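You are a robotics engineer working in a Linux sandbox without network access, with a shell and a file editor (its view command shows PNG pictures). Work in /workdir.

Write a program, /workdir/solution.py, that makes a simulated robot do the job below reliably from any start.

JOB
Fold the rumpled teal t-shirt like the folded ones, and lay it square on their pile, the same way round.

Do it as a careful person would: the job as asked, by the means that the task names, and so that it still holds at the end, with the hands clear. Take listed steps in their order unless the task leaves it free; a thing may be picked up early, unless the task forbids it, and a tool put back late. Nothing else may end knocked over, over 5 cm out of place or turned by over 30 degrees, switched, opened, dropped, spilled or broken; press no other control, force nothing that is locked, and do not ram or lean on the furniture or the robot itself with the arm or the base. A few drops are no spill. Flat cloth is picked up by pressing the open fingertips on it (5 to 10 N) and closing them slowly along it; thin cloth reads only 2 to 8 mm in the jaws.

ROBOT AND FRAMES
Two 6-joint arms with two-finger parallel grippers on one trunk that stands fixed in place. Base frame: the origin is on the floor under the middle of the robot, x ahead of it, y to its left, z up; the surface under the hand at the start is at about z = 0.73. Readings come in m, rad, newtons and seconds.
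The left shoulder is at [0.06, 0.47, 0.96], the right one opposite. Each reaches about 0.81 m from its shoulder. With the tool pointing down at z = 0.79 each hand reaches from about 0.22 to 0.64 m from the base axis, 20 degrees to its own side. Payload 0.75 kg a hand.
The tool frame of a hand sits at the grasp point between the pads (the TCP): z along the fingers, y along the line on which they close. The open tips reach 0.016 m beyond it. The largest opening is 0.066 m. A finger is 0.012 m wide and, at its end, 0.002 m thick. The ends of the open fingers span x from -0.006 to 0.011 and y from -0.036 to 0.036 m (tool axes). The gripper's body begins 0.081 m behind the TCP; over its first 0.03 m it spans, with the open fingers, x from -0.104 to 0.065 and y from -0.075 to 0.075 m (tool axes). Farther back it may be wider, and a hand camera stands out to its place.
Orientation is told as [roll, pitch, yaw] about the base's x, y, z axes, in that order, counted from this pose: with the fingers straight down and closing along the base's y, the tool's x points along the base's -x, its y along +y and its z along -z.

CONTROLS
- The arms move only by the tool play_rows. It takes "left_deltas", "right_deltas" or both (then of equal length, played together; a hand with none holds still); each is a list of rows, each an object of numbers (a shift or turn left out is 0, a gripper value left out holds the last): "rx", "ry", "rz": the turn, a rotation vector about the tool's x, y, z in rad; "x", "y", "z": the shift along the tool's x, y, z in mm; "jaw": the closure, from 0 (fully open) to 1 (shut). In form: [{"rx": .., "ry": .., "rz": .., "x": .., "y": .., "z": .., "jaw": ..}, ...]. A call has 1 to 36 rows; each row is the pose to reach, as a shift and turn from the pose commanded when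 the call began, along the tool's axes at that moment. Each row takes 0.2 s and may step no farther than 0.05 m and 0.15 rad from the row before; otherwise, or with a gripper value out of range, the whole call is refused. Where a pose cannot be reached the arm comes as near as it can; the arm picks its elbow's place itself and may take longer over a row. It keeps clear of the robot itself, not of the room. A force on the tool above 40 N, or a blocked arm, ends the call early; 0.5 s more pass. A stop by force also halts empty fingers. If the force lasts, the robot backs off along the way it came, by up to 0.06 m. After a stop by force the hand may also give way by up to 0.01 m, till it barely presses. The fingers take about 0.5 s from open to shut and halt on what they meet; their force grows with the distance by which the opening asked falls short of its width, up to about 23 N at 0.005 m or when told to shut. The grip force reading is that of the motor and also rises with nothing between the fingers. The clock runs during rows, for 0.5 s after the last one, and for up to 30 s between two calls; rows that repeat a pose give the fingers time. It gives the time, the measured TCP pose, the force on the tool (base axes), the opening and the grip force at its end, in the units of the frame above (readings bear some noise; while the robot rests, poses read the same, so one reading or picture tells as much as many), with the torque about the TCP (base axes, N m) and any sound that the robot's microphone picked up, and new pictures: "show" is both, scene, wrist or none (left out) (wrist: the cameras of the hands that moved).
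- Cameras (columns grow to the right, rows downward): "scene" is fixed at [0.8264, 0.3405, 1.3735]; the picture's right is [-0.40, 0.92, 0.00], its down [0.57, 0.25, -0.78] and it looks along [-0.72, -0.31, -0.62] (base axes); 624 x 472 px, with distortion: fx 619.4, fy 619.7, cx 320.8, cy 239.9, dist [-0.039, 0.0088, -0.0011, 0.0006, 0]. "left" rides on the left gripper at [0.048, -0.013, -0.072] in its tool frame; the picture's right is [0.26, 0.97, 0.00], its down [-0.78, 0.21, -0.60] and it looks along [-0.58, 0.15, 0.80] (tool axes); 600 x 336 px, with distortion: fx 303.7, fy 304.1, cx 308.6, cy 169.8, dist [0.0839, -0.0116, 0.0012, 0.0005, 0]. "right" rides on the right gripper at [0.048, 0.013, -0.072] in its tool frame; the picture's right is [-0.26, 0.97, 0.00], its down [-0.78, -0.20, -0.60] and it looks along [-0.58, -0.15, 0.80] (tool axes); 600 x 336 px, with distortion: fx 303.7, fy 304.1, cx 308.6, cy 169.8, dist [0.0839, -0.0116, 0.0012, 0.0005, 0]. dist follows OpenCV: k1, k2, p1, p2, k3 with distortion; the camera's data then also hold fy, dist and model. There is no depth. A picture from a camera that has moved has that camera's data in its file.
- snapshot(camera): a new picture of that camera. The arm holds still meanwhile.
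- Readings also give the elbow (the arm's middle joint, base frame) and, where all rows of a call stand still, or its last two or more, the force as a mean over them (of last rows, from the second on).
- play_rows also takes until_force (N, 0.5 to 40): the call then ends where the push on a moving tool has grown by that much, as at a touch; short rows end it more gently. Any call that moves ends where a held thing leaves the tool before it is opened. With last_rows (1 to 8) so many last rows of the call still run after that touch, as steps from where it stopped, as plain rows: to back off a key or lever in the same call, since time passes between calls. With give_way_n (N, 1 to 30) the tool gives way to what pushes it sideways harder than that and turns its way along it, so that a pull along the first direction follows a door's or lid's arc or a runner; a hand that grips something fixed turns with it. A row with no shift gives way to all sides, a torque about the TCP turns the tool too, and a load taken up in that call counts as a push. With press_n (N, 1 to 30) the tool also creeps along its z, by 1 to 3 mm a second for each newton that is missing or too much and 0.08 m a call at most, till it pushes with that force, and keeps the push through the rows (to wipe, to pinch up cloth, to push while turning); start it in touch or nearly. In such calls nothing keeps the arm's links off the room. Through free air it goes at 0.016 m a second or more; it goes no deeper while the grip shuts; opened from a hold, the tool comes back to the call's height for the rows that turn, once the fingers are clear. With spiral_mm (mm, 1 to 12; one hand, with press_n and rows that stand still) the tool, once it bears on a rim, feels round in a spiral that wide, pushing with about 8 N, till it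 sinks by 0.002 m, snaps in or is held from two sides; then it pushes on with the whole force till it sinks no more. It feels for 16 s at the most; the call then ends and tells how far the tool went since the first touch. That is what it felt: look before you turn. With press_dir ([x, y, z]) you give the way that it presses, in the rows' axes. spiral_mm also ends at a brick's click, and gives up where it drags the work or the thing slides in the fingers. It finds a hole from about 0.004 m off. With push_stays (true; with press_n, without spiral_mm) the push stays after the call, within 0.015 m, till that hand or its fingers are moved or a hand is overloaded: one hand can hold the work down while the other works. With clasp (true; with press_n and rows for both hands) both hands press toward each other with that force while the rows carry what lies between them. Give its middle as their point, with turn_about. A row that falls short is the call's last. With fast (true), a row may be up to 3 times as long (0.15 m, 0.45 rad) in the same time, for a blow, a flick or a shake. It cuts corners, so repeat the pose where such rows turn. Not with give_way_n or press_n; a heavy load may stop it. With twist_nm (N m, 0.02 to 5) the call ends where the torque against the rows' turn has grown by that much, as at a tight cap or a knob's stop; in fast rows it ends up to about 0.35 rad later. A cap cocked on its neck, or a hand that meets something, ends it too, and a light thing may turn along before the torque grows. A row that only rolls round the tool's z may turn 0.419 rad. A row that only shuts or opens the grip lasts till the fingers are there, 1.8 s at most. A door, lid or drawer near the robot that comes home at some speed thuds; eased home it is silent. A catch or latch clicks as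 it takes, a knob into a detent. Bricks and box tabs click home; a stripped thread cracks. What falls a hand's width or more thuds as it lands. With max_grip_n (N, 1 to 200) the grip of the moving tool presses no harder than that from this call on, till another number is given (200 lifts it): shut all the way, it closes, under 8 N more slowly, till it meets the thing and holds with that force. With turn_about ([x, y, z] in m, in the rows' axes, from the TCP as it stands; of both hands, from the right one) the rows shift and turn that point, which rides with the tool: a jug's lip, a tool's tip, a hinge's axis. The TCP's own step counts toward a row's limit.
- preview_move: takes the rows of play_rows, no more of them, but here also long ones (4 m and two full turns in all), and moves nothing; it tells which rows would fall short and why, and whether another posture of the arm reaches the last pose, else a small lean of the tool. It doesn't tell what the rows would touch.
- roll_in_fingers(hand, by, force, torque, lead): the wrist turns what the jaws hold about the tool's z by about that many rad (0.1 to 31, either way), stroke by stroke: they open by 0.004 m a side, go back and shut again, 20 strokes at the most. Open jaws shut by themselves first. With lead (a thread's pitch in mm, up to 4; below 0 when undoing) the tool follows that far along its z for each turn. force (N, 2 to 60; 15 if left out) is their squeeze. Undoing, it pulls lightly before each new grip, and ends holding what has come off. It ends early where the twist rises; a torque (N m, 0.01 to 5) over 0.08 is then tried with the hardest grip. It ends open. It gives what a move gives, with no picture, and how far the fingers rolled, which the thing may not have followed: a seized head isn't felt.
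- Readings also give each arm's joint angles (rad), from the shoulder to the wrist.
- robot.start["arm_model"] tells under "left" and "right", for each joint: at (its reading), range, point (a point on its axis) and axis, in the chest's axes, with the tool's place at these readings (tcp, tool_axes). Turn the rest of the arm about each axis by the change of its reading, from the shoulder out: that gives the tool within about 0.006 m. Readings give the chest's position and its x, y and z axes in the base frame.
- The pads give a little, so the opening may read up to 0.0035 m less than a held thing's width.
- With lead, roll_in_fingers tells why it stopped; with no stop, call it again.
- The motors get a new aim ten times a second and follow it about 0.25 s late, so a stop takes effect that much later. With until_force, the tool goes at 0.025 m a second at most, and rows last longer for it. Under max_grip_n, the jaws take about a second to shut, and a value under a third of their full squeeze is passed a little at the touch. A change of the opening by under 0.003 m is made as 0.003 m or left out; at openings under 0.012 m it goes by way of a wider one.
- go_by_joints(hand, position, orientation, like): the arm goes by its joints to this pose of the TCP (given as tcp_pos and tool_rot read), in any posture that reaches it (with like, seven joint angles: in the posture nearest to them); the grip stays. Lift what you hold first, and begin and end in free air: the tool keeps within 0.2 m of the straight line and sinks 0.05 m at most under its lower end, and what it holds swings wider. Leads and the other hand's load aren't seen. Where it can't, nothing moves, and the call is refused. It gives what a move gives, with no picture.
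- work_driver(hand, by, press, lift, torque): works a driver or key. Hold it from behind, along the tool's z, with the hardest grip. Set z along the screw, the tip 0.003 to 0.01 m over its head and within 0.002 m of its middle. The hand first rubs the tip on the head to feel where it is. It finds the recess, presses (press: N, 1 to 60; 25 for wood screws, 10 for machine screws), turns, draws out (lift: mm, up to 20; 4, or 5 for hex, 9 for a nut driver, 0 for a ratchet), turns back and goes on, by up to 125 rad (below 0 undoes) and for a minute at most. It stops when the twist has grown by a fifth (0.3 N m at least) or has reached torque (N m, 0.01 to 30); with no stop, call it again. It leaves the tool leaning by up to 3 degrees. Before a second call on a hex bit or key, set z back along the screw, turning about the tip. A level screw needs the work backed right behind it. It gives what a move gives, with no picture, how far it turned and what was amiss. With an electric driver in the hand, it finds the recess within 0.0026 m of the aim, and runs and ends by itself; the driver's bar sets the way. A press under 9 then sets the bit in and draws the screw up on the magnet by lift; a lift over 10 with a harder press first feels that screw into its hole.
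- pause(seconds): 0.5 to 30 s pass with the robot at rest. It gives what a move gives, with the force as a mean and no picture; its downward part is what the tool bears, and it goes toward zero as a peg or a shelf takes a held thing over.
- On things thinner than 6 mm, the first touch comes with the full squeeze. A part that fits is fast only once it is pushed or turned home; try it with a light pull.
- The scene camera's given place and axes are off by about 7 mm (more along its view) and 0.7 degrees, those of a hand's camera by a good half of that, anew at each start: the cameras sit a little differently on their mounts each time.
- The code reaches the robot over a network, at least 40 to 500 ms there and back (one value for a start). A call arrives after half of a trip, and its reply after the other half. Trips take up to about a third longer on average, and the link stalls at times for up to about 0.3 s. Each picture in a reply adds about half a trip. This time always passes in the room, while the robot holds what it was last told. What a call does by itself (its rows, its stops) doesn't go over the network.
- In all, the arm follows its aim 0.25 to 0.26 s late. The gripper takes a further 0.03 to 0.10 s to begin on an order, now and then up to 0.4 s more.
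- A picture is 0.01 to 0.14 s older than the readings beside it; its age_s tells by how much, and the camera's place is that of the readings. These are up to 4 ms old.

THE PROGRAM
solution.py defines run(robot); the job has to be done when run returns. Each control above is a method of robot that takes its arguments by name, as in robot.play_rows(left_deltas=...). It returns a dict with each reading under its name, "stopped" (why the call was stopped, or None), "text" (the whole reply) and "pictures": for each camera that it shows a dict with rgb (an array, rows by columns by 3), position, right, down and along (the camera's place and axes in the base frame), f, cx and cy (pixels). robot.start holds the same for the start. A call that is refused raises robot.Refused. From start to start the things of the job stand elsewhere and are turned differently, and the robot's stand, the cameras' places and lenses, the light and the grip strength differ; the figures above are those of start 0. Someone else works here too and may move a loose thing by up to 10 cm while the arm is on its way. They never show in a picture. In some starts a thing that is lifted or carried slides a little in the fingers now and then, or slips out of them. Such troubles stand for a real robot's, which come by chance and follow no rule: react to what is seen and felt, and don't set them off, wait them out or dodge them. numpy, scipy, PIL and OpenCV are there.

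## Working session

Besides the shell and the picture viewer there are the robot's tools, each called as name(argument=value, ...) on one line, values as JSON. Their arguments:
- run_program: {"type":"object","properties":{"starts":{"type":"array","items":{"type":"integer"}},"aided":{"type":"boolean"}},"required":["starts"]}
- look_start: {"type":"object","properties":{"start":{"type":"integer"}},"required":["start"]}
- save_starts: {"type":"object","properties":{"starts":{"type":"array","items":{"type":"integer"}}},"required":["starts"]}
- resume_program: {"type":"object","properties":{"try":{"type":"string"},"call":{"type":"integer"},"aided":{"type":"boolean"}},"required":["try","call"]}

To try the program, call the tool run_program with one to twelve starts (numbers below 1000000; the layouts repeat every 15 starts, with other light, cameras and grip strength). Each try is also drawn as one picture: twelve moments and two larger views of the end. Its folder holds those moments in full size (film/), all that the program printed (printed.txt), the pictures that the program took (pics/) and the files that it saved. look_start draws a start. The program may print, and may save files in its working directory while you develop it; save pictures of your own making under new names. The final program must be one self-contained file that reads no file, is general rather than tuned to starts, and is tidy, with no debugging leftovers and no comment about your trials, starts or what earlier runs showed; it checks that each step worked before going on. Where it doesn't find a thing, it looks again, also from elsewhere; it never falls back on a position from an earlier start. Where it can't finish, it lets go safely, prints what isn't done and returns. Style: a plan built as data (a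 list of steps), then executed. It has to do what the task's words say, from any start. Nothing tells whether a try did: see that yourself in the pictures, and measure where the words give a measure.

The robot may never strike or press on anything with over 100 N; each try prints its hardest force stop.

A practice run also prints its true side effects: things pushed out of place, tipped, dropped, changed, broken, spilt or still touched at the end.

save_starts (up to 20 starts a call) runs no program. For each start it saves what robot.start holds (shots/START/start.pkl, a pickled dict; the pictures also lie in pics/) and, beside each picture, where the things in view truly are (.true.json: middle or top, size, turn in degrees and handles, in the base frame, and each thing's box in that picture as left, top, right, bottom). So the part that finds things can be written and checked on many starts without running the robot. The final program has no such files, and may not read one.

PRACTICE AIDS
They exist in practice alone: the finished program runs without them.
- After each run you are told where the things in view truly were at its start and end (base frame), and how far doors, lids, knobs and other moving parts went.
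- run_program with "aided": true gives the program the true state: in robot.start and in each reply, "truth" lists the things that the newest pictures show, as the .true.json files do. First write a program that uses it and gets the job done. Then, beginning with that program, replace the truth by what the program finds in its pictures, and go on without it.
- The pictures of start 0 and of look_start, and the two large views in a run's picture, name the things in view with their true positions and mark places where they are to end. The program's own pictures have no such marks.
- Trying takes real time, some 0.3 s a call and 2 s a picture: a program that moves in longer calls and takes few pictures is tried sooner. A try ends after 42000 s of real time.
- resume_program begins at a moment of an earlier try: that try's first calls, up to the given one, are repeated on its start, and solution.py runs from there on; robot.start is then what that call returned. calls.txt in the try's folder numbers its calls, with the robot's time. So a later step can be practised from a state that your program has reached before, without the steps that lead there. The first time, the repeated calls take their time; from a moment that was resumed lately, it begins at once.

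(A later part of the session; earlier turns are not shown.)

```bash
cd /workdir; sed -n 420,600p src/p5_job.py
```

```text
        half, moves = self.half, []
        for side in (1, -1):
            for hand, pinch in zip((-1, 1), pinches(*half.cloth.ends(half.way, side * self.fold_line, END_INSET))):
                ahead = ((pinch.middle - half.place(half.length / 2)) / half.way).real + STACK_AHEAD
                holds = self.stack_holds(self.pile, side, hand, pinch.span, ahead)
                move = plan_move(self.arms, lifting(pinch, holds[0], STACK.clear), holds, pile=self.pile)
                afterwards = effort(self.arms, self.tuck_holds(self.pile, -side, hand, pinch.span)[::-1], ALOFT, self.pile)
                moves.append(move._replace(drawback=afterwards + crossing(pinch)))
        move = cheapest(moves)
        self.perform(move, STACK_GRIP)
        self.on_pile, self.loose = True, -np.sign(((move.holds[-1].middle - self.pile.middle) / self.pile.collar).imag)

    def tuck(self):
        """Lift the side that hangs over the pile's edge by its fold line and lay it down folded under.

        The fingertips keep off the pile's rounded edges, by which they would push its top shirt about.
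        """
        pile, side, moves = self.pile, self.loose, []
        emblem = (self.cloth.emblem - pile.middle) / pile.collar
        offset = min(self.width / 2 + 0.003, self.width / 2 + TUCK_TAKE - side * emblem.imag)
        ends = (self.cloth.ends(pile.collar, side * offset, END_INSET) - pile.middle) / pile.collar
        ends = np.clip(ends.real, 0.026 - self.length / 2, self.length / 2 - 0.036) + 1j * ends.imag
        ahead = ends.real.mean() + np.clip(self.length / 2 - NECK_TO_PRINT + 0.004 - emblem.real, -0.015, 0.015)
        for hand, pinch in zip((-1, 1), pinches(*pile.middle + pile.collar * ends, pile.top)):
            holds = self.tuck_holds(pile, side, hand, pinch.span, ahead)
            moves.append(plan_move(self.arms, lifting(pinch, holds[0], TUCK.clear), holds, pile=pile))
        self.perform(cheapest(moves), TUCK_GRIP)

    # -------------------------------------------------------- steps with the pile

    @cached_property
    def rim_side(self):
        """The side of the pile that faces the middle of the table."""
        return np.sign(((ROOM_GRID.points[self.table > 0].mean() - self.home.middle) / self.home.collar).imag)

    @cached_property
    def rim_reach(self):
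        return RimReach(self.arms)

    @cached_property
    def stations(self):
        """Places at which both hands can fold a shirt onto the pile, and their stack_efforts: for each way
        that the pile may be turned, those nearest to its home."""
        home, cells = self.home, ROOM_GRID.points[::5, ::5][self.table[::5, ::5] > self.home.length / 2 + 0.01]
        goals = home._replace(middle=cells + np.zeros((len(SLANTS), 1)), collar=home.collar * np.exp(1j * SLANTS)[:, None] + 0 * cells)
        far = np.min([stretch(self.arms, holds) for holds in self.key_holds(goals).values()], 0)
        rows = np.arange(len(SLANTS))[:, None]
        goals = some(goals, (np.argsort(excess(far - 4) + np.abs(cells - home.middle))[:, :60] + rows * len(cells)).ravel())
        costs = self.stack_efforts(goals._replace(middle=goals.middle + 0.01 * unit(home.middle - goals.middle)))
        merits = np.min(list(costs.values()), 0) + 150 * np.abs(goals.middle - home.middle)
        best = (np.argsort(merits.reshape(-1, 60))[:, :20] + rows * 60).ravel()
        return some(goals, best), {key: cost[best] for key, cost in costs.items()}

    def lane(self, goal):
        """The places that the board passes as it takes the pile to a goal."""
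        board, goal = self.board, carried(self.board, self.pile, goal)
        return [goal._replace(middle=goal.middle + share * (board.middle - goal.middle),
                              collar=goal.collar * (board.collar / goal.collar) ** share) for share in (0, 0.2, 0.4, 0.7)]

    def next_slide(self, goal, gain=0.0, cloth=()):
        """The slide that takes the board on toward a goal, keeping it on the table and off these points of cloth,
        and the hand's move for it; None if the board is close enough."""
        def hindrance(boards, points):
            clearance = reduce(np.minimum, (beyond(boards, point) for point in cloth), np.inf)
            nearest = boards.middle.real - (np.abs(boards.collar.real) * BOARD_LENGTH + np.abs(boards.collar.imag) * BOARD_WIDTH) / 2
            return (excess((brink - ROOM_GRID.sample(self.table, boards.middle)) / 0.01) + crush(clearance)
                    + excess((STAND_FRONT + 0.055 - nearest) / 0.01)
                    + excess((0.02 - ROOM_GRID.sample(self.table, points)) / 0.02).sum(0)
                    + sum(4 * np.exp(-np.abs((points[0] - first) / 0.03) ** 2 - np.abs((points[1] - last) / 0.1) ** 2)
                          for first, last in self.shunned))

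        brink, options = min(0.11, ROOM_GRID.sample(self.table, self.board_home.middle)), []
        for slide in islice(iter(partial(first_slide, self.rim_reach, self.board, goal, gain, self.rim_side, hindrance), None), 5):
            inwards = -1j * self.rim_side * np.array([self.board.collar, slide.board.collar])
            options.append((slide, cheapest(poking(arm, slide.points, slide.touch.z, inwards) for arm in self.arms)))
            if options[-1][1].effort < SLIDE_EFFORT:
                break
            self.shunned.append(slide.points)
        return min(options, key=lambda option: option[1].effort, default=None)

    def next_draw(self):
        """The slide toward the best station for the halved shirt; None if the pile lies about as well already."""
        goals, costs = self.stations
        efforts = self.onward(self.half.place, goals, costs)
        gain = self.onward(self.half.place, self.pile, self.stack_efforts(self.pile)).min() - efforts.min()
        goal = carried(self.board, self.pile, some(goals, efforts.argmin()))
        return self.next_slide(goal, gain / 2, self.cloth.outline[::8]) if gain > 2 else None

    def next_return(self):
        """The slide toward home; if the shirts have shifted on the board, each makes up for half of that."""
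        home, under = self.board_home, carried(self.board, self.pile, self.home)
        return self.next_slide(home._replace(middle=(home.middle + under.middle) / 2, collar=unit(home.collar + under.collar)))

    def slide(self, slide, move):
        """Press a fingertip down and take the board along; a slide that hardly moves it is shunned from then on."""
        body, start, touch, (above, first, last, away) = self.body, self.board, slide.touch, move.poses
        arm, aside = next(iter(first)), at(0.015j * self.rim_side * start.collar, 0.0)
        self.travel(above, 0.0)
        if (body.move(Way(shifted(first, aside + 0.012 * UP), rows=10), Way(shifted(first, 0.5 * aside + 0.008 * UP)))
                or not arm.settle() or body.move(Way(shifted(first, 0.005 * UP)), Way(first))):
            self.shunned.append(slide.points)
            raise Setback("the hand cannot get at the board")
        self.pile_moved = True
        body.move(Way(first, rows=8), Way(last, rows=int(abs(slide.points[1] - slide.points[0]) / touch.step) + 1),
                  press_n=touch.force, press_dir=(-arm.command.axes[2]).tolist())
        rest = {arm: arm.pose()}
        away = shifted(rest, away[arm].position - last[arm].position)
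        body.move(Way(shifted(away, -0.09 * UP)), Way(shifted(away, 0.03 * UP)), Way(away, rows=2))
        arm.stay()
        self.measure_pile(slide.board.middle)
        if slide_length(start, self.board, self.rim_side) < 0.25 * slide_length(start, slide.board, self.rim_side):
            self.shunned.append(slide.points)

    def move_pile(self, next_slide):
        self.measure_pile(self.pile.middle)
        for slide in islice(iter(next_slide, None), MOST_SLIDES):
            self.slide(*slide)

    def draw_pile(self):
        self.move_pile(self.next_draw)

    def return_pile(self):
        self.move_pile(self.next_return)


# ---------------------------------------------------------------- the plan

# A step is skipped when its result, or that of a later one, shows. It is given up for an earlier one after so many tries.
Step = namedtuple("Step", "name act done tries")

PLAN = [
    Step("bring the shirt within reach of both hands", Job.fetch, Job.is_at_hand, np.inf),
    Step("string it out if shaking did not help", Job.string_out, Job.is_at_hand, 3),
    Step("shake it out until its hem shows", Job.shake_out, Job.shows_hem, 1),
    Step("lay it flat and face up", Job.lay_flat, Job.lies_face_up, 3),
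    Step("fold it in half", Job.halve, Job.is_halved, 2),
    Step("draw the pile within reach of both hands", Job.draw_pile, Job.is_ready_to_stack, 4),
    Step("lay it on the pile with one side folded under", Job.stack, Job.is_half_stacked, 3),
    Step("fold the other side under", Job.tuck, Job.is_stacked, 3),
    Step("slide the pile back to its place", Job.return_pile, Job.is_done, np.inf),
]
MOST_STEPS = 36


def execute(job, plan):
    """Look, then take the step after the furthest one whose result shows; returns the steps that are left."""
    left, tries = plan, np.zeros(len(plan))
    for _ in range(MOST_STEPS):
        number = 0
        try:
            job.look()
            ready = [0] + [k + 1 for k, step in enumerate(plan) if step.done(job)]
            left = plan[ready[-1]:]
            if not left:
                break
            number = max((k for k in ready if tries[k] < plan[k].tries), default=0)
            print(plan[number].name)
            plan[number].act(job)
            tries[number] += 1
            tries[number + 1:] = 0
        except (Setback, job.body.robot.Refused) as setback:
            print(f"  setback: {setback}")
            tries[number] += np.inf if isinstance(setback, OutOfReach) else 0.5
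            job.withdraw()
    return left


def run(robot):
    job = Job(robot)
    left = execute(job, PLAN)
    try:
        if left and job.pile_moved and not job.is_pile_home():
            job.return_pile()
        job.travel({arm: posture(arm, *OVERVIEWS[-1]) for arm in job.arms}, JAW_SPAN)
    except (Setback, robot.Refused) as setback:
        print(f"  setback: {setback}")
        job.withdraw()
    print("Not done: " + "; ".join(step.name for step in left) if left else "Done: the shirt lies folded on the pile.")
```

```bash
cd /workdir; cat src/p4_plan.py
```

```text
# ---------------------------------------------------------------- choosing poses

# Postures for looking, the same for both hands but mirrored: x, y, z, yaw, pitch, roll.
OVERVIEWS = [(0.48, 0.14, 1.15, 0.6, -0.6, -0.6), (0.4, 0.3, 1.2, 0.4, -0.4, -0.4), (0.28, 0.29, 1.2, 0.7, -0.7, -0.3)]
SURVEY = [(0.3, 0.27, 1.15, 1.8, -0.8, -0.5), (0.53, 0.24, 1.05, 1.8, -0.8, 0.5), (0.38, 0.15, 1.25, 0.8, -0.5, -0.6),
          *OVERVIEWS, (0.41, 0.13, 0.98, -0.5, -0.4, -0.6), (0.5, 0.2, 0.98, -1.0, -0.3, 0.5),
          (0.57, 0.25, 0.98, -2.3, -0.1, 0.4), (0.54, 0.13, 0.98, -2.7, -0.2, 0.3), (0.54, 0.29, 0.98, -2.6, 0.1, 0.0),
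          (0.37, 0.13, 1.25, -2.7, -0.9, 0.5), (0.29, 0.22, 1.15, 2.4, -0.8, -0.6)]


def posture(arm, x, y, z, yaw, pitch, roll):
    return Pose(np.array([x, y * arm.side, z]), tool_axes(yaw * arm.side, pitch, roll * arm.side))


def vantage(sample, points, z, earlier):
    """A pose from which the camera of a sample view sees these points whole, sharply and from a new side."""
    arm, random = sample.arm, np.random.default_rng(len(earlier))
    yaw, pitch, roll, distance, across, down = random.uniform(
        (-np.pi, -1.0, -0.7, 0.25, -0.25, -0.25), (np.pi, 0.6, 0.7, 0.6, 0.25, 0.05), (30000, 6)).T
    axes = tool_axes(yaw, pitch, roll)
    camera = axes @ sample.mount.axes
    sight = np.einsum("nij,nj->ni", camera, at(across + 1j * down, 1.0))
    origin = at(points.mean(), z) - distance[:, None] * sight
    position = origin - axes @ sample.mount.position
    free = np.pad(~arm.fingers[1:-1, 1:-1], 1).astype(np.uint8)
    margin = cv2.remap(cv2.distanceTransform(free, cv2.DIST_L2, 3),
                       sample.pixels_of((at(points, z) - origin[:, None]) @ camera), None, cv2.INTER_NEAREST)
    slant = flat(sight) / -sight[:, 2]
    cost = (arm.strain(position, axes, 0.88) + excess((0.97 - position[:, 2]) / 0.02) + excess((position[:, 0] - 0.72) / 0.03)
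            + excess(-position[:, 1] * arm.side / 0.03) + excess((18 - margin) / 6).sum(1)
            + 5 * distance + np.abs(slant) ** 2 + 0.03 * ((arm.solve(position, axes)[0] - arm.angles) ** 2).sum(1))
    for view in earlier:
        ray = at(points.mean(), z) - view.camera().position
        cost += 4 * np.exp(-np.abs(slant - flat(ray) / -ray[2]) ** 2 / 0.4 ** 2)
    return Pose(position[cost.argmin()], axes[cost.argmin()])


# Fingertips with cloth between them: their middle and height, the line from the right hand to the left,
# how far apart they are, and how far the fingers had best lean ahead, square to that line.
Hold = namedtuple("Hold", "middle z line span lean", defaults=(0.0, 0.0))


def tip_of(arm, hold):
    return at(hold.middle + arm.side * hold.line * hold.span / 2, hold.z)


def pinches(first, second, z=TABLE_Z):
    """The two ways of taking a pair of points, one with each hand."""
    return [Hold((first + second) / 2, z, sign * unit(first - second), np.abs(first - second)) for sign in (1, -1)]


class Leans:
    """Attitudes that a hand may take on a line of cloth, and how awkward it is to pinch in each.

    The fingers close across the line, and in the pinch their tips are level. `care` tells how much twisting
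    the cloth matters, `stride` how far a joint may turn from one hold to the next.
    """

    def __init__(self, yaws, pitches, rolls, care, stride):
        self.care, self.stride = care, stride
        yaw, pitch, roll = (part.ravel() for part in np.meshgrid(yaws, pitches, rolls))
        self.axes = tool_axes(yaw, pitch, roll)
        self.ahead = np.arctan2(-self.axes[:, 1, 2], -self.axes[:, 2, 2])
        self.awkward = care * yaw ** 2 + pitch ** 2 + excess((np.abs(pitch) - 0.6) / 0.1)
        self.pinching = np.flatnonzero(np.isclose(roll, 0) & (np.abs(pitch) < 0.8) & (care * yaw ** 2 < 2.5))


def fan(most, count):
    return np.linspace(-most, most, count)


ROUGH = Leans([0.0], fan(0.9, 13), fan(1.4, 9), 6, 3.0)
WRY = Leans(fan(0.6, 5), fan(0.75, 11), [0.0], 6, 3.0)
FINE = Leans(fan(0.9, 13), fan(0.9, 13), fan(1.5, 21), 6, 1.2)
LOOSE = Leans(fan(1.5, 13), fan(0.9, 13), fan(1.5, 11), 0.4, 1.5)
ALOFT = Leans(fan(0.3, 3), fan(0.75, 7), fan(1.2, 9), 6, 3.0)


def crowding(arm, hold, axes):
    """Grows from 0 as the gripper's body nears the plane halfway to the other hand."""
    span = np.asarray(hold.span)[..., None]
    inward = -arm.side * flat(gripper_body(-FINGERTIP * axes[..., 2], axes)) / np.asarray(hold.line)[..., None, None]
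    return (span > 0) * excess((inward.real.max(-1) + 0.014 - span / 2) / 0.005)


def route(arm, holds, leans, pile):
    """How hard it is to pinch at the first hold and go through the others, and the hand's axes at each.

    The fields of the holds may be arrays, to weigh many moves at once.
    """
    totals, attitudes, pinching = [], [], leans.pinching
    twist = leans.care * (1 - leans.axes[pinching, 0] @ leans.axes[:, 0].T)
    for facing in (1, -1):
        total, chosen, angles = 0, [], []
        for hold in holds:
            axes = ((tool_axes(np.angle(facing * hold.line)) @ FINGERS_DOWN)[..., None, :, :]
                    @ (leans.axes if chosen else leans.axes[pinching]))
            tip = tip_of(arm, hold)[..., None, :]
            cost = 3 * arm.strain(tip - FINGERTIP * axes[..., 2], axes, pile=pile) + 3 * crowding(arm, hold, axes)
            if chosen:
                cost = (cost + 0.25 * (facing * leans.ahead - np.asarray(hold.lean)[..., None]) ** 2)[..., None, :] + twist
                axes = np.take_along_axis(axes, cost.argmin(-1)[..., None, None], -3)
                total = total + cost.min(-1)
            else:
                total = cost + leans.awkward[pinching]
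            chosen.append(axes)
            angles.append(arm.solve(tip - FINGERTIP * axes[..., 2], axes)[0])
        totals.append(total + 10 * excess(np.abs(np.diff(angles, axis=0)) - leans.stride).sum((0, -1)))
        attitudes.append(np.stack(chosen, -3))
    totals, attitudes = np.concatenate(totals, -1), np.concatenate(attitudes, -4)
    return totals.min(-1), np.take_along_axis(attitudes, totals.argmin(-1)[..., None, None, None, None], -4)[..., 0, :, :, :]


def crossing(hold):
    """Grows from 0 as the hands cross over."""
    return excess((-hold.line.imag - 0.2) / 0.15)


def effort(arms, holds, leans=ROUGH, pile=None):
    """A rough measure of how hard these moves are."""
    return sum(route(arm, holds, leans, pile)[0] for arm in arms) + (len(arms) > 1) * crossing(holds[0])


def stretch(arms, holds):
    """A still rougher measure: it grows from 0 as the holds get too far from the shoulders."""
    return sum(excess((np.linalg.norm(tip_of(arm, hold) - arm.shoulder, axis=-1) - 0.72) / 0.03) for hold in holds for arm in arms)


def gap(poses):
    """The least distance between the middle lines of the two arms."""
    lines = []
    for arm, pose in poses.items():
        joints = arm.links(arm.solve(*pose)[0])[0]
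        lines.append(np.r_[np.linspace(joints[2], joints[4], 7), np.linspace(joints[4], pose.position, 5)])
    return np.linalg.norm(lines[0][:, None] - lines[1], axis=-1).min() if len(lines) > 1 else np.inf


# How hard a move is, the poses of the hands at each hold, the number of the hold at which the cloth hangs before
# it is laid down, and what else speaks against the move.
Move = namedtuple("Move", "effort holds poses hang drawback", defaults=(0, 0.0))


def cheapest(moves):
    return min(moves, key=lambda move: move.effort + move.drawback)


def plan_move(arms, lift, lay, leans=FINE, pile=None):
    holds = lift + lay
    cost, poses = 0, [{} for _ in holds]
    for arm in arms:
        own, attitudes = route(arm, holds, leans, pile)
        for hold, axes, stop in zip(holds, attitudes, poses):
            stop[arm] = Pose(tip_of(arm, hold) - FINGERTIP * axes[:, 2], axes)
        cost += own
    return Move(cost + sum(excess((0.135 - gap(stop)) / 0.01) for stop in poses), holds, poses, len(lift))


def swing_between(first, last):
    """The angle from one line of the hands to another, the way round that does not cross the arms."""
    return np.angle(last / 1j) - np.angle(first / 1j)


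def lifting(pinch, hang, clear):
    """Holds that take the cloth from the pinch straight up by `clear` and then round to where it hangs."""
    swing = swing_between(pinch.line, hang.line)
    count = max(3, int(np.ceil(abs(swing) / 0.45)))
    return [pinch] + [Hold(pinch.middle + share * (hang.middle - pinch.middle),
                           pinch.z + max(np.sqrt(share) * (hang.z - pinch.z), clear), pinch.line * np.exp(1j * share * swing),
                           pinch.span + share * (hang.span - pinch.span), share * hang.lean)
                      for share in np.arange(count) / count]


# How cloth is laid down by dragging it: the span of the hands; their way, as distance still to go and
# height; the outline that the cloth will have, as distance behind the hands + i * place along their line;
# and how far it is first lifted straight up.
Drape = namedtuple("Drape", "span way outline clear", defaults=(0.06,))


def drape_holds(drape, middle, line, trail, floor=TABLE_Z):
    return [Hold(middle - 1j * line * trail * behind, floor + height, line, drape.span, 0.5 * trail)
            for behind, height in drape.way]


def cramp(room, points):
    """Grows from 0 as cloth at these points nears the bounds of the room."""
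    margin = ROOM_GRID.sample(room, points)
    return (excess((0.015 - margin) / 0.012) + 0.15 * excess(1 - margin / 0.06)).sum(0)


def plan_drape(arms, room, pinch, drape, trail, afterwards, leans=FINE):
    """The best move that takes the cloth at the pinch and lays it down again within the room.

    The cloth comes to lie ahead of the hands' line if `trail` is 1 and behind it if -1. `afterwards` tells how
    hard the next step would be, given a function that places points of the drape's outline on the table.
    """
    middles = ROOM_GRID.points[::5, ::5][room[::5, ::5] > 0]
    middles, lines = (part.ravel() for part in np.meshgrid(middles, 1j * np.exp(1j * np.radians(np.arange(-96, 97, 8)))))

    def place(local, part=slice(None)):
        return middles[part] + lines[part] * (local.imag - 1j * trail * local.real)

    cost = cramp(room, place(drape.outline[:, None])) + 0.3 * swing_between(pinch.line, lines) ** 2
    far = stretch(arms, drape_holds(drape, middles, lines, trail))
    best = np.argsort(cost + far)[:4000]
    middles, lines, cost, far = middles[best], lines[best], cost[best], far[best]
    cost = cost + np.concatenate([afterwards(partial(place, part=slice(k, k + 500))) for k in range(0, len(cost), 500)])
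    best = np.argsort(cost + far)[:500]
    middles, lines, cost = middles[best], lines[best], cost[best]
    holds = drape_holds(drape, middles, lines, trail)
    rough = cost + effort(arms, [holds[-1] if leans is LOOSE else pinch._replace(line=pinch.line + 0 * lines)] + holds,
                          ROUGH)
    moves = []
    for k in np.argsort(rough)[:8]:
        holds = drape_holds(drape, middles[k], lines[k], trail)
        moves.append(plan_move(arms, lifting(pinch, holds[0], drape.clear), holds, leans)._replace(drawback=cost[k]))
    return cheapest(moves)


# The board is dragged outward by a fingertip on its rim, where a slip does no harm, and pushed inward by its edge.
# For each: how far from its middle line and how high it is touched, the run-up, the downward force and the way per row.
Touch = namedtuple("Touch", "line z run_up force step")
DRAG, PUSH = Touch(BOARD_WIDTH / 2 - 0.014, BOARD_Z, 0.0, 12, 0.028), Touch(BOARD_WIDTH / 2 + 0.002, TABLE_Z, 0.011, 5, 0.016)
# How far toward an end it may be touched, and how far from square to its edge it may be pushed.
RIM_REACH, PUSH_CONE = 0.1, 0.55
# The way over which the board swings into line behind a fingertip, and how far from its middle its friction acts.
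SLEW, GYRATION = 0.31, 0.155
# A finger on the rim leans away from the shirts by at least this slope; tilted too far, its tip has no hold.
RIM_LEAN, MOST_TILT = 0.38, 0.68


def slid(board, spot, way):
    """Where the board comes to lie when a spot of it, counted from its middle, is dragged along a straight way."""
    bearing = np.angle(spot / way)
    slant = np.exp(1j * (2 * np.arctan(np.tan(bearing / 2) * np.exp(-np.abs(way) / SLEW)) - bearing))
    return board._replace(middle=board.middle + spot * (1 - slant) + way, collar=board.collar * slant)


def slide_length(board, goal, side):
    """About how far the board has to be slid, by the rim on one side, to come to a goal; turning it may take a detour."""
    slant = np.angle(goal.collar / board.collar)
    shift = (goal.middle - board.middle) / (board.collar * np.exp(0.5j * slant))
    twist = GYRATION ** 2 * slant + side * shift.real * BOARD_WIDTH / 2
    return np.hypot(shift.real, np.maximum(np.abs(shift.imag), np.abs(twist) / RIM_REACH))


def rim_attitudes(inwards, count):
    """Attitudes for the shut fingers at the rim, the shirts lying toward `inwards`; how awkward each is, and the
    way up from there. The fingers had best turn their flat side to the shirts."""
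    axes = tool_axes(*(part.ravel() for part in np.meshgrid(
        np.linspace(-np.pi, np.pi, 2 * count - 2, endpoint=False), fan(MOST_TILT, count), fan(MOST_TILT, count))))
    lean = (flat(axes[..., 2]) / inwards[:, None]).real.min(0) / -axes[:, 2, 2]
    axes = axes[(lean > RIM_LEAN) & (-axes[:, 2, 2] > np.cos(MOST_TILT))]
    return axes, 12 * (1 + axes[:, 2, 2]) + 6 * (flat(axes[..., 0]) / inwards[0]).real ** 2, 0.11 * UP - 0.06 * axes[..., 2]


class RimReach:
    """Maps of how hard it is for each hand to touch the rim, one for each way that the shirts may lie from there."""

    GRID, WAYS = Grid(0.17 - 0.65j, 0.9 + 0.25j, 0.03), 18

    def __init__(self, arms):
        self.maps = np.zeros((len(arms), self.WAYS + 1, *self.GRID.shape))
        for k, inward in enumerate(np.exp(1j * np.linspace(-np.pi, np.pi, self.WAYS + 1))):
            axes, awkward, lift = rim_attitudes(np.array([inward]), 7)
            down = at(self.GRID.points, BOARD_Z)[..., None, :] - FINGERTIP * axes[..., 2]
            for own, arm in zip(self.maps, arms):
                own[k] = np.sqrt((3 * arm.strain(down, axes) + arm.strain(down + lift, axes) + awkward / 2).min(-1))

    def effort(self, points, inwards):
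        """How hard it is for the better hand to go from one point of the rim to another."""
        index = (points - self.GRID.low) / self.GRID.cell
        where = np.broadcast_arrays((np.angle(inwards) / np.pi + 1) * self.WAYS / 2, index.real, index.imag)
        return np.min([(map_coordinates(own, where, order=1, mode="nearest") ** 2).sum(0) for own in self.maps], 0)


# Where the fingertip is set down and where it ends, how it touches, and where the board then lies.
Slide = namedtuple("Slide", "points touch board")


def first_slide(reach, board, goal, gain, side, hindrance):
    """Search for the fewest straight slides that bring the board close to a goal.

    Returns the first of them, or None if the board is close enough. Getting there is worth at least `gain` slides.
    `hindrance` tells what speaks against places of the board and of the fingertip.
    """
    def distance(boards):
        return (np.abs(boards.middle - goal.middle) / 0.012) ** 2 + (np.angle(boards.collar / goal.collar) / 0.13) ** 2

    def miss(boards):
        return distance(boards) * max(1, gain / (distance(board) + 0.5))

    places, lengths, bearings = (part.ravel() for part in np.meshgrid(
        fan(RIM_REACH, 7), np.linspace(0.02, 0.16, 9), np.r_[fan(PUSH_CONE, 11), np.pi + fan(1.65, 25)]))
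    pushed, ways = bearings < 1, -1j * side * lengths * np.exp(1j * bearings)
    spots, run_ups = places + 1j * side * np.where(pushed, PUSH.line, DRAG.line), np.where(pushed, PUSH.run_up, DRAG.run_up)
    boards, costs, best, slides, firsts = some(board, [0]), np.zeros(1), (miss(board) - 1, None), None, None
    for _ in range(8):
        before, action = np.divmod(np.arange(len(costs) * len(ways)), len(ways))
        starts = some(boards, before)
        spot, way = starts.collar * spots[action], starts.collar * ways[action]
        ends = slid(starts, spot, way)
        points = starts.middle + spot + np.array([-run_ups[action] * unit(way), way + 0.012 * unit(way)])
        inwards = -1j * side * np.array([starts.collar, ends.collar])
        to_go = slide_length(ends, goal, side)
        costs = (costs[before] + 0.5 + 4 * to_go + 0.4 * reach.effort(points, inwards) + hindrance(ends, points)
                 + pushed[action] * excess((np.abs(np.angle(way / inwards[1])) - PUSH_CONE) / 0.12))
        slides, firsts = (slides, firsts[before]) if slides else ((points, ends), action)
        totals = costs + miss(ends)
        if totals.min() < best[0]:
            best = (totals.min(), firsts[totals.argmin()])
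        order = np.argsort(costs + 12 * to_go)
        cells = np.round(ends.middle[order] / 0.025) + 100 * np.round(np.angle(ends.collar[order]) / 0.1)
        kept = order[np.sort(np.unique(cells, return_index=True)[1])[:40]]
        boards, costs, firsts = some(ends, kept), costs[kept], firsts[kept]
        if costs.min() > best[0]:
            break
    first = best[1]
    return None if first is None else Slide(slides[0][:, first], PUSH if pushed[first] else DRAG, some(slides[1], first))


def poking(arm, points, z, inwards):
    """A move in one attitude: down with the shut fingers on one point of the rim, along to another, and up again."""
    axes, awkward, lift = rim_attitudes(inwards, 19)
    ends = np.array([(-0.006, 0.0, FINGERTIP), (0.011, 0.0, FINGERTIP)]) @ np.swapaxes(axes, -1, -2)
    end = np.take_along_axis(ends, ends[..., 2].argmin(-1)[:, None, None], 1)[:, 0]
    way = at(np.linspace(*points, 4), z)[:, None] - end
    pressed = way[[0, -1]] - 0.02 * UP
    way = np.r_[way[:1] + lift, way, way[-1:] + lift]
    angles = arm.solve(way, axes)[0]
    cost = (arm.strain(way, axes).sum(0) + arm.strain(pressed, axes, 0.0).sum(0) + awkward
            + 0.02 * ((angles[0] - arm.angles) ** 2).sum(1) + 10 * excess(np.abs(np.diff(angles, axis=0)) - 1).sum((0, 2)))
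    best = cost.argmin()
    return Move(cost[best], points, [{arm: Pose(position, axes[best])} for position in way[[0, 1, -2, -1], best]])
```

```bash
cd /workdir; cat src/p3_find.py
```

```text
# ---------------------------------------------------------------- finding things

ROOM_GRID = Grid(0.05 - 0.9j, 1.2 + 0.7j, 0.004)
CLOTH_GRID = Grid(0.08 - 0.7j, 1.0 + 0.6j, 0.002)
CLOTH_Z = TABLE_Z + 0.005

# The small t-shirt as it lies flat.
HEM_WIDTH, SHIRT_LENGTH, NECK_TO_PRINT, NECK_DEPTH, SHOULDER_DROP = 0.318, 0.43, 0.146, 0.052, 0.02

# The board under the pile.
BOARD_WIDTH, BOARD_LENGTH, BOARD_Z = 0.21, 0.25, TABLE_Z + 0.008

# A folded shirt, or the board under it: its middle, the direction of its collar, its size and the height of its top.
Folded = namedtuple("Folded", "middle collar width length top")


def some(folded, index):
    """Picks from a Folded that holds many places at once."""
    return folded._replace(middle=np.ravel(folded.middle)[index], collar=np.ravel(folded.collar)[index])


def carried(folded, before, after):
    """Where one thing comes to lie when it moves along with another."""
    slant = after.collar / before.collar
    return folded._replace(middle=after.middle + slant * (folded.middle - before.middle), collar=slant * folded.collar)


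def corners_of(folded):
    return folded.middle + folded.collar * (np.array([1, 1, -1, -1]) * folded.length
                                            + np.array([1j, -1j, -1j, 1j]) * folded.width) / 2


def beyond(folded, points):
    """How far these points lie outside a folded shirt's box."""
    local = (points - folded.middle) / folded.collar
    return np.maximum(np.abs(local.real) - folded.length / 2, np.abs(local.imag) - folded.width / 2)


def mosaic(views, grid, z, *kinds):
    """Blend of the views' layers on a plane, the nearest and steepest counting most; and the views per cell."""
    total, weights, count = 0, 0, 0
    for view in views:
        seen, *layers = view.chart(grid, z, *(getattr(view, kind) for kind in kinds))
        weight = seen * (0.002 / view.footprint(grid.points)) ** 3
        total, weights, count = total + weight * np.array(layers), weights + weight, count + seen
    return (*(total / (weights + 1e-9)), count)


def find_table(views):
    """How far each cell of ROOM_GRID lies inside the table's edge.

    The table is where the views' grain agrees, and the wood of the same colour that adjoins it.
    """
    textures = np.array([grain(view)[0] for view in views])
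    pairs = np.abs(textures).sum(0) ** 2 - (textures ** 2).sum(0)
    agreement = blur(textures.sum(0) ** 2 - (textures ** 2).sum(0), 6) / (blur(pairs, 6) + 1)
    sure = morph(GRAIN_GRID.sample(np.pad(agreement[2:-2, 2:-2], 2), ROOM_GRID.points) > 0.65, cv2.MORPH_OPEN, 6)
    sure = filled(outline_of(morph(sure, cv2.MORPH_ERODE, 3)), ROOM_GRID.shape)
    if sure.sum() * ROOM_GRID.cell ** 2 < 0.06:
        return None
    wood, blueness, count = mosaic(views, ROOM_GRID, TABLE_Z, "wood", "blueness")
    alike = (wood > 0.7) & (count >= 2) & (blueness < np.median(blueness[sure & (wood > 0.7)]) + 0.11)
    _, patches = cv2.connectedComponents(morph(alike | sure, cv2.MORPH_OPEN, 6).astype(np.uint8))
    hull = cv2.convexHull(outline_of(patches == np.bincount(patches[sure]).argmax()))
    box = filled(cv2.boxPoints(cv2.minAreaRect(hull)).round().astype(np.int32)[:, None], ROOM_GRID.shape)
    return ROOM_GRID.depth(filled(hull, ROOM_GRID.shape) | morph(box, cv2.MORPH_OPEN, 28))


def far_edges(table):
    """The edges of the table that face away from the robot."""
    corners = ROOM_GRID.place_of(cv2.boxPoints(cv2.minAreaRect(outline_of(table > 0)))[:, None])
    middles = (corners + np.roll(corners, 1)) / 2
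    return [Wall(point, outward) for point, outward in zip(middles, unit(middles - corners.mean())) if outward.real > 0.3]


def spot_pile(views, table):
    """Roughly where the pile's top shirt lies."""
    orange, _ = mosaic(views, ROOM_GRID, TABLE_Z + 0.04, "orange")
    contour = outline_of(morph((orange > 0.5) & (table > -0.08), cv2.MORPH_OPEN, 6))
    if contour is None or cv2.contourArea(contour) * ROOM_GRID.cell ** 2 < 0.01:
        return None
    return ROOM_GRID.points[filled(contour, ROOM_GRID.shape)].mean()


def evenly(points):
    """An outline anticlockwise, smoothed, with a point every 2 mm."""
    if np.sum(points.conj() * np.roll(points, -1)).imag < 0:
        points = points[::-1]
    points = sum(np.roll(points, k) for k in (-1, 0, 1)) / 3
    arc = np.r_[0, np.cumsum(np.abs(np.roll(points, -1) - points))]
    return np.interp(np.arange(0, arc[-1], 0.002), arc, np.r_[points, points[:1]])


def fit_rectangle(points):
    """Middle, long direction, width and length of the box that most of an outline follows."""
    ways = np.exp(1j * np.radians(np.arange(0, 180, 0.5)))
    local = points * ways.conj()[:, None]
    low, high = (np.percentile([local.real, local.imag], share, axis=2) for share in (8, 92))
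    size = high - low
    off = np.minimum(np.abs([local.real, local.imag] - low[..., None]), np.abs([local.real, local.imag] - high[..., None]))
    best = np.argmin(np.where(size[0] >= size[1], np.minimum(off.min(0) ** 2, 0.008 ** 2).sum(1), np.inf))
    return complex(*(low + high)[:, best] / 2) * ways[best], ways[best], size[1, best], size[0, best]


def find_pile(views, near, collar=None):
    """The pile's top shirt, from views that see it from different sides; `collar` is its rough way, if known."""
    grid = Grid(near - 0.22 - 0.22j, near + 0.22 + 0.22j, 0.002)

    def agreement(z):
        charts = [view.chart(grid, z, view.orange) for view in views]
        count, hits = sum(seen for seen, _ in charts), sum(seen * orange for seen, orange in charts)
        return ((hits > count - 0.5) & (count >= 2)).sum() / (((hits > 0.5) & (count >= 2)).sum() + 1)

    z = max(TABLE_Z + np.arange(0.01, 0.12, 0.004), key=agreement)
    orange, shade, count = mosaic(views, grid, z, "orange", "shade")
    mask = morph(orange > 0.6, cv2.MORPH_OPEN, 2)
    contour = outline_of(mask)
    if contour is None or len(contour) < 200 or (grid.sample(count, grid.place_of(contour)) < 1).mean() > 0.03:
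        return None
    outline = evenly(grid.place_of(contour))
    middle, way, width, length = fit_rectangle(outline)
    inside = morph(mask, cv2.MORPH_ERODE, 3)
    lines = np.abs(blur(shade, 0.8) - blur(shade, 2.5))
    local = (grid.points - middle) / way
    ends = [lines[inside & (np.abs(local.imag) < 0.06) & (np.abs(sign * local.real - length / 2 + 0.035) < 0.03)].mean()
            for sign in (1, -1)]
    if not (0.12 < width < length < 0.3 and (collar or max(ends) > 1.3 * min(ends))):
        return None
    way *= np.sign((way / collar).real if collar else ends[0] - ends[1])
    along = ((outline - middle) / way).real
    return Folded(middle + way * (along.max() - length / 2) / 2, way, width, along.max() + length / 2, z + 0.011)


def find_board(views, pile):
    """The board under a pile, by the edges of its paler wood; None unless a side and an end show."""
    grid = Grid(pile.middle - 0.24 - 0.24j, pile.middle + 0.24 + 0.24j, 0.002)
    rises, count = 0, 0
    for view in views:
        seen, pale, cloth = view.chart(grid, BOARD_Z, view.shade + view.blueness, view.orange | view.teal)
        bare = morph(seen & (cloth < 0.5), cv2.MORPH_ERODE, 1)
        down, across = np.gradient(blur(pale, 0.8))
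        rises, count = rises + bare * (down + 1j * across) / np.hypot(np.hypot(down, across), 0.04), count + bare
    rises = rises / (count + 0.5)
    corners = corners_of(Folded(0, 1, BOARD_WIDTH, BOARD_LENGTH, BOARD_Z))
    edges, inwards = np.linspace(corners, np.roll(corners, 1), 32)[1:-1], 1j * unit(np.roll(corners, 1) - corners)
    middles = Grid(pile.middle - 0.056 - 0.056j, pile.middle + 0.056 + 0.056j, 0.002).points.ravel()
    fits = []
    for collar in pile.collar * np.exp(1j * np.radians(np.arange(-20, 21))):
        support = (grid.sample(rises, middles[:, None, None] + collar * edges) / (collar * inwards)).real.mean(1)
        best = np.argmax(support.sum(1))
        fits.append((support[best], Folded(middles[best], collar, BOARD_WIDTH, BOARD_LENGTH, BOARD_Z)))
    support, board = max(fits, key=lambda fit: fit[0].sum())
    return board if min(support[::2].max(), support[1::2].max()) > 0.2 else None


class Cloth:
    """The teal shirt as it lies: its outline, and the print if that shows."""

    def __init__(self, views, z=CLOTH_Z):
        grid, self.z = CLOTH_GRID, z
        teal, yellow, shade, count = mosaic(views, grid, z, "teal", "yellow", "shade")
        body = morph(teal > 0.7, cv2.MORPH_OPEN, 1)
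        emblem = (yellow > 0.5) & morph(body, cv2.MORPH_CLOSE, 22)
        contour = outline_of(morph(body | emblem | (teal + yellow > 0.7) & morph(emblem, cv2.MORPH_DILATE, 2),
                                   cv2.MORPH_CLOSE, 1))
        self.mask = filled(contour, grid.shape)
        self.area = self.mask.sum() * grid.cell ** 2
        self.whole = self.area > 0.008 and (count[morph(self.mask, cv2.MORPH_DILATE, 3)] == 0).sum() < 25
        if self.area == 0:
            return
        self.middle = grid.points[self.mask].mean()
        self.depth = grid.depth(self.mask)
        self.outline = evenly(grid.place_of(contour))
        self.plain = plain = morph(self.mask & ~morph(emblem, cv2.MORPH_DILATE, 2), cv2.MORPH_ERODE, 2)
        self.creases = plain * (blur(shade * plain, 3) / (blur(plain, 3) + 1e-3)
                                - blur(shade * plain, 0.7) / (blur(plain, 0.7) + 1e-3))
        disc = morph(emblem & self.mask, cv2.MORPH_OPEN, 8)
        self.emblem = grid.points[disc].mean() if disc.sum() * grid.cell ** 2 > 0.0012 else None

    def inside(self, points):
        return CLOTH_GRID.sample(self.depth, points)

    def has_moved(self, views):
        """Whether these views show bare table where the cloth lay."""
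        wood, yellow, _ = mosaic(views, CLOTH_GRID, self.z, "wood", "yellow")
        return morph((wood > 0.8) & (yellow < 0.2) & (self.depth > 0.01) & self.plain, cv2.MORPH_OPEN, 3).sum() > 80

    def tips(self, inset):
        """Two points just inside the ends of the cloth's longest extent."""
        spans = np.abs(self.outline[:, None] - self.outline)
        cells = CLOTH_GRID.points[self.mask]
        return [tip + inset * unit(cells[np.abs(cells - tip) < 0.04].mean() - tip)
                for tip in self.outline[list(np.unravel_index(spans.argmax(), spans.shape))]]

    def corners(self, span=15):
        """Indices of the outline's outward corners, and the angles it turns by there."""
        line = self.outline
        bend = np.angle((np.roll(line, -span) - line) / (line - np.roll(line, span)))
        peak = np.max([np.roll(bend, k) for k in range(-span // 2, span // 2 + 1)], 0)
        found = np.flatnonzero((bend == peak) & (bend > 0.7))
        return found, bend[found]

    def hem(self):
        """The stretch of the outline, corner to corner, that is the hem; None if it does not show."""
        line, best = self.outline, (1.0, None)
        corners, _ = self.corners()
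        for first in corners:
            for last in corners:
                edge = np.roll(line, -first)[:(last - first) % len(line) + 1]
                chord = edge[-1] - edge[0]
                if not -0.045 < abs(chord) - HEM_WIDTH < 0.03:
                    continue
                way = unit(chord)
                bow = np.abs(((edge - edge[0]) / way).imag).max()
                behind = edge[0] + chord * np.linspace(0.1, 0.9, 17)[:, None] + 1j * way * np.linspace(0.025, 0.12, 8)
                sides = [np.roll(line, -index)[step * 25] - line[index] for index, step in ((first, -1), (last, 1))]
                skew = max(abs(np.angle(side / (1j * way))) for side in sides)
                stitches = CLOTH_GRID.sample(self.creases, edge[10:-10, None] + 1j * way * np.arange(0.012, 0.03, 0.001))
                doubt = (((abs(chord) - HEM_WIDTH) / 0.06) ** 2 + (bow / 0.04) ** 2 + (skew / 0.9) ** 2
                         + 5 * (self.inside(behind) < 0).mean() + 0.5 * (stitches.mean(0).max() < 0.008))
                if doubt < best[0]:
                    best = (doubt, edge)
        return best[1]

    def reach(self, points, way, limit=0.4):
        """How far the cloth goes on from each of these points in one direction."""
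        steps = np.arange(0, limit, 0.001)
        outside = self.inside(np.asarray(points)[..., None] + np.asarray(way)[..., None] * steps) < 0
        return np.where(outside.any(-1), steps[outside.argmax(-1)], limit)

    def ends(self, way, offset, inset):
        """The points just inside the ends of a halved shirt, on a line beside its print, at which it has all layers."""
        start, depth = self.emblem + 1j * way * offset, self.reach(self.emblem, -way)
        below, above = self.reach(start, np.array([-way, way]))
        below = np.clip(below, depth - 0.01, depth + 0.01)
        above = min(above, NECK_TO_PRINT - SHOULDER_DROP, SHIRT_LENGTH + 0.01 - NECK_TO_PRINT - depth - below)
        return start + way * np.array([inset - below, above - inset])

    def folded(self, collar):
        """The shirt's box where it lies folded with the print on top and the collar roughly this way, else None."""
        middle, way, width, length = fit_rectangle(self.outline)
        if self.emblem is None or length > 0.3 or self.area < 0.8 * width * length:
            return None
        way = max((way * 1j ** k for k in range(4)), key=lambda way: ((middle - self.emblem + 0.06 * collar) / way).real)
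        local = (self.outline - middle) / way
        crest, neck = np.percentile(local.real, 8), local.real[np.abs(local.imag) < 0.07].max()
        right, left = np.percentile(local.imag, (8, 92))
        return Folded(middle + way * complex(crest + neck, right + left) / 2, way, left - right, neck - crest, self.z)

    def neck(self, way):
        """The middle of the neck opening, from the collar's seam that curves roughly this way from the print."""
        rise, aside, tilt, curve = (part.ravel() for part in np.meshgrid(
            np.arange(-0.024, 0.017, 0.002), np.arange(-0.05, 0.0505, 0.002), np.linspace(-0.36, 0.36, 7), (13, 17, 21)))
        across, axis = np.linspace(-0.046, 0.046, 31)[:, None], way * np.exp(1j * tilt)
        lowest = self.emblem + way * (NECK_TO_PRINT - NECK_DEPTH + rise + 1j * aside)
        seam = np.clip(CLOTH_GRID.sample(self.creases, lowest + axis * (curve * across ** 2 + 1j * across)), -0.03, 0.06)
        best = np.argmax(seam.mean(0) - 3 * aside ** 2 - 0.03 * tilt ** 2)
        return lowest[best] + way * self.reach(lowest[best] + 1j * way * np.linspace(-0.065, 0.065, 27), way, 0.075).max()

    def front(self, length):
        """The shirt's frame where it lies face up, spread out and about so long, else None."""
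        if self.emblem is None:
            return None
        ways = np.exp(1j * np.radians(np.arange(0, 360, 2.0)))[:, None]
        starts = self.emblem + 1j * ways * np.linspace(-0.05, 0.05, 11)
        above, below = self.reach(starts, ways), self.reach(starts, -ways)
        misfit = np.abs(above - NECK_TO_PRINT).mean(1) + np.abs(below - length + NECK_TO_PRINT).mean(1) + 3 * below.std(1)
        if misfit.min() > 0.08:
            return None
        front = Front(self, self.neck(ways[misfit.argmin(), 0]), ways[misfit.argmin(), 0])
        return front if -0.04 < front.length - length < 0.03 and min(map(front.half_width, (1, -1))) > 0.125 else None


class Front:
    """A shirt lying face up, whole or halved. Its frame has the lower edge at 0, x toward the neck and y to the left."""

    def __init__(self, cloth, neck, way):
        across = np.linspace(-0.11, 0.11, 23)
        for _ in range(3):
            depths = NECK_TO_PRINT + cloth.reach(neck + way * (1j * across - NECK_TO_PRINT), -way)
            slant, self.length = np.polyfit(across, depths, 1)
            way = way * unit(1 + 1j * slant)
        self.cloth, self.neck, self.way, self.bow = cloth, neck, way, np.abs(depths - self.length).max()

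    def place(self, local):
        return self.neck + self.way * (local - self.length)

    def half_width(self, side):
        """How far one side lies from the neck's line, just below the sleeve."""
        rows = self.length - np.linspace(0.185, 0.21, 6)
        return np.median(self.cloth.reach(self.place(np.maximum(rows, 0.02)), side * 1j * self.way))
```

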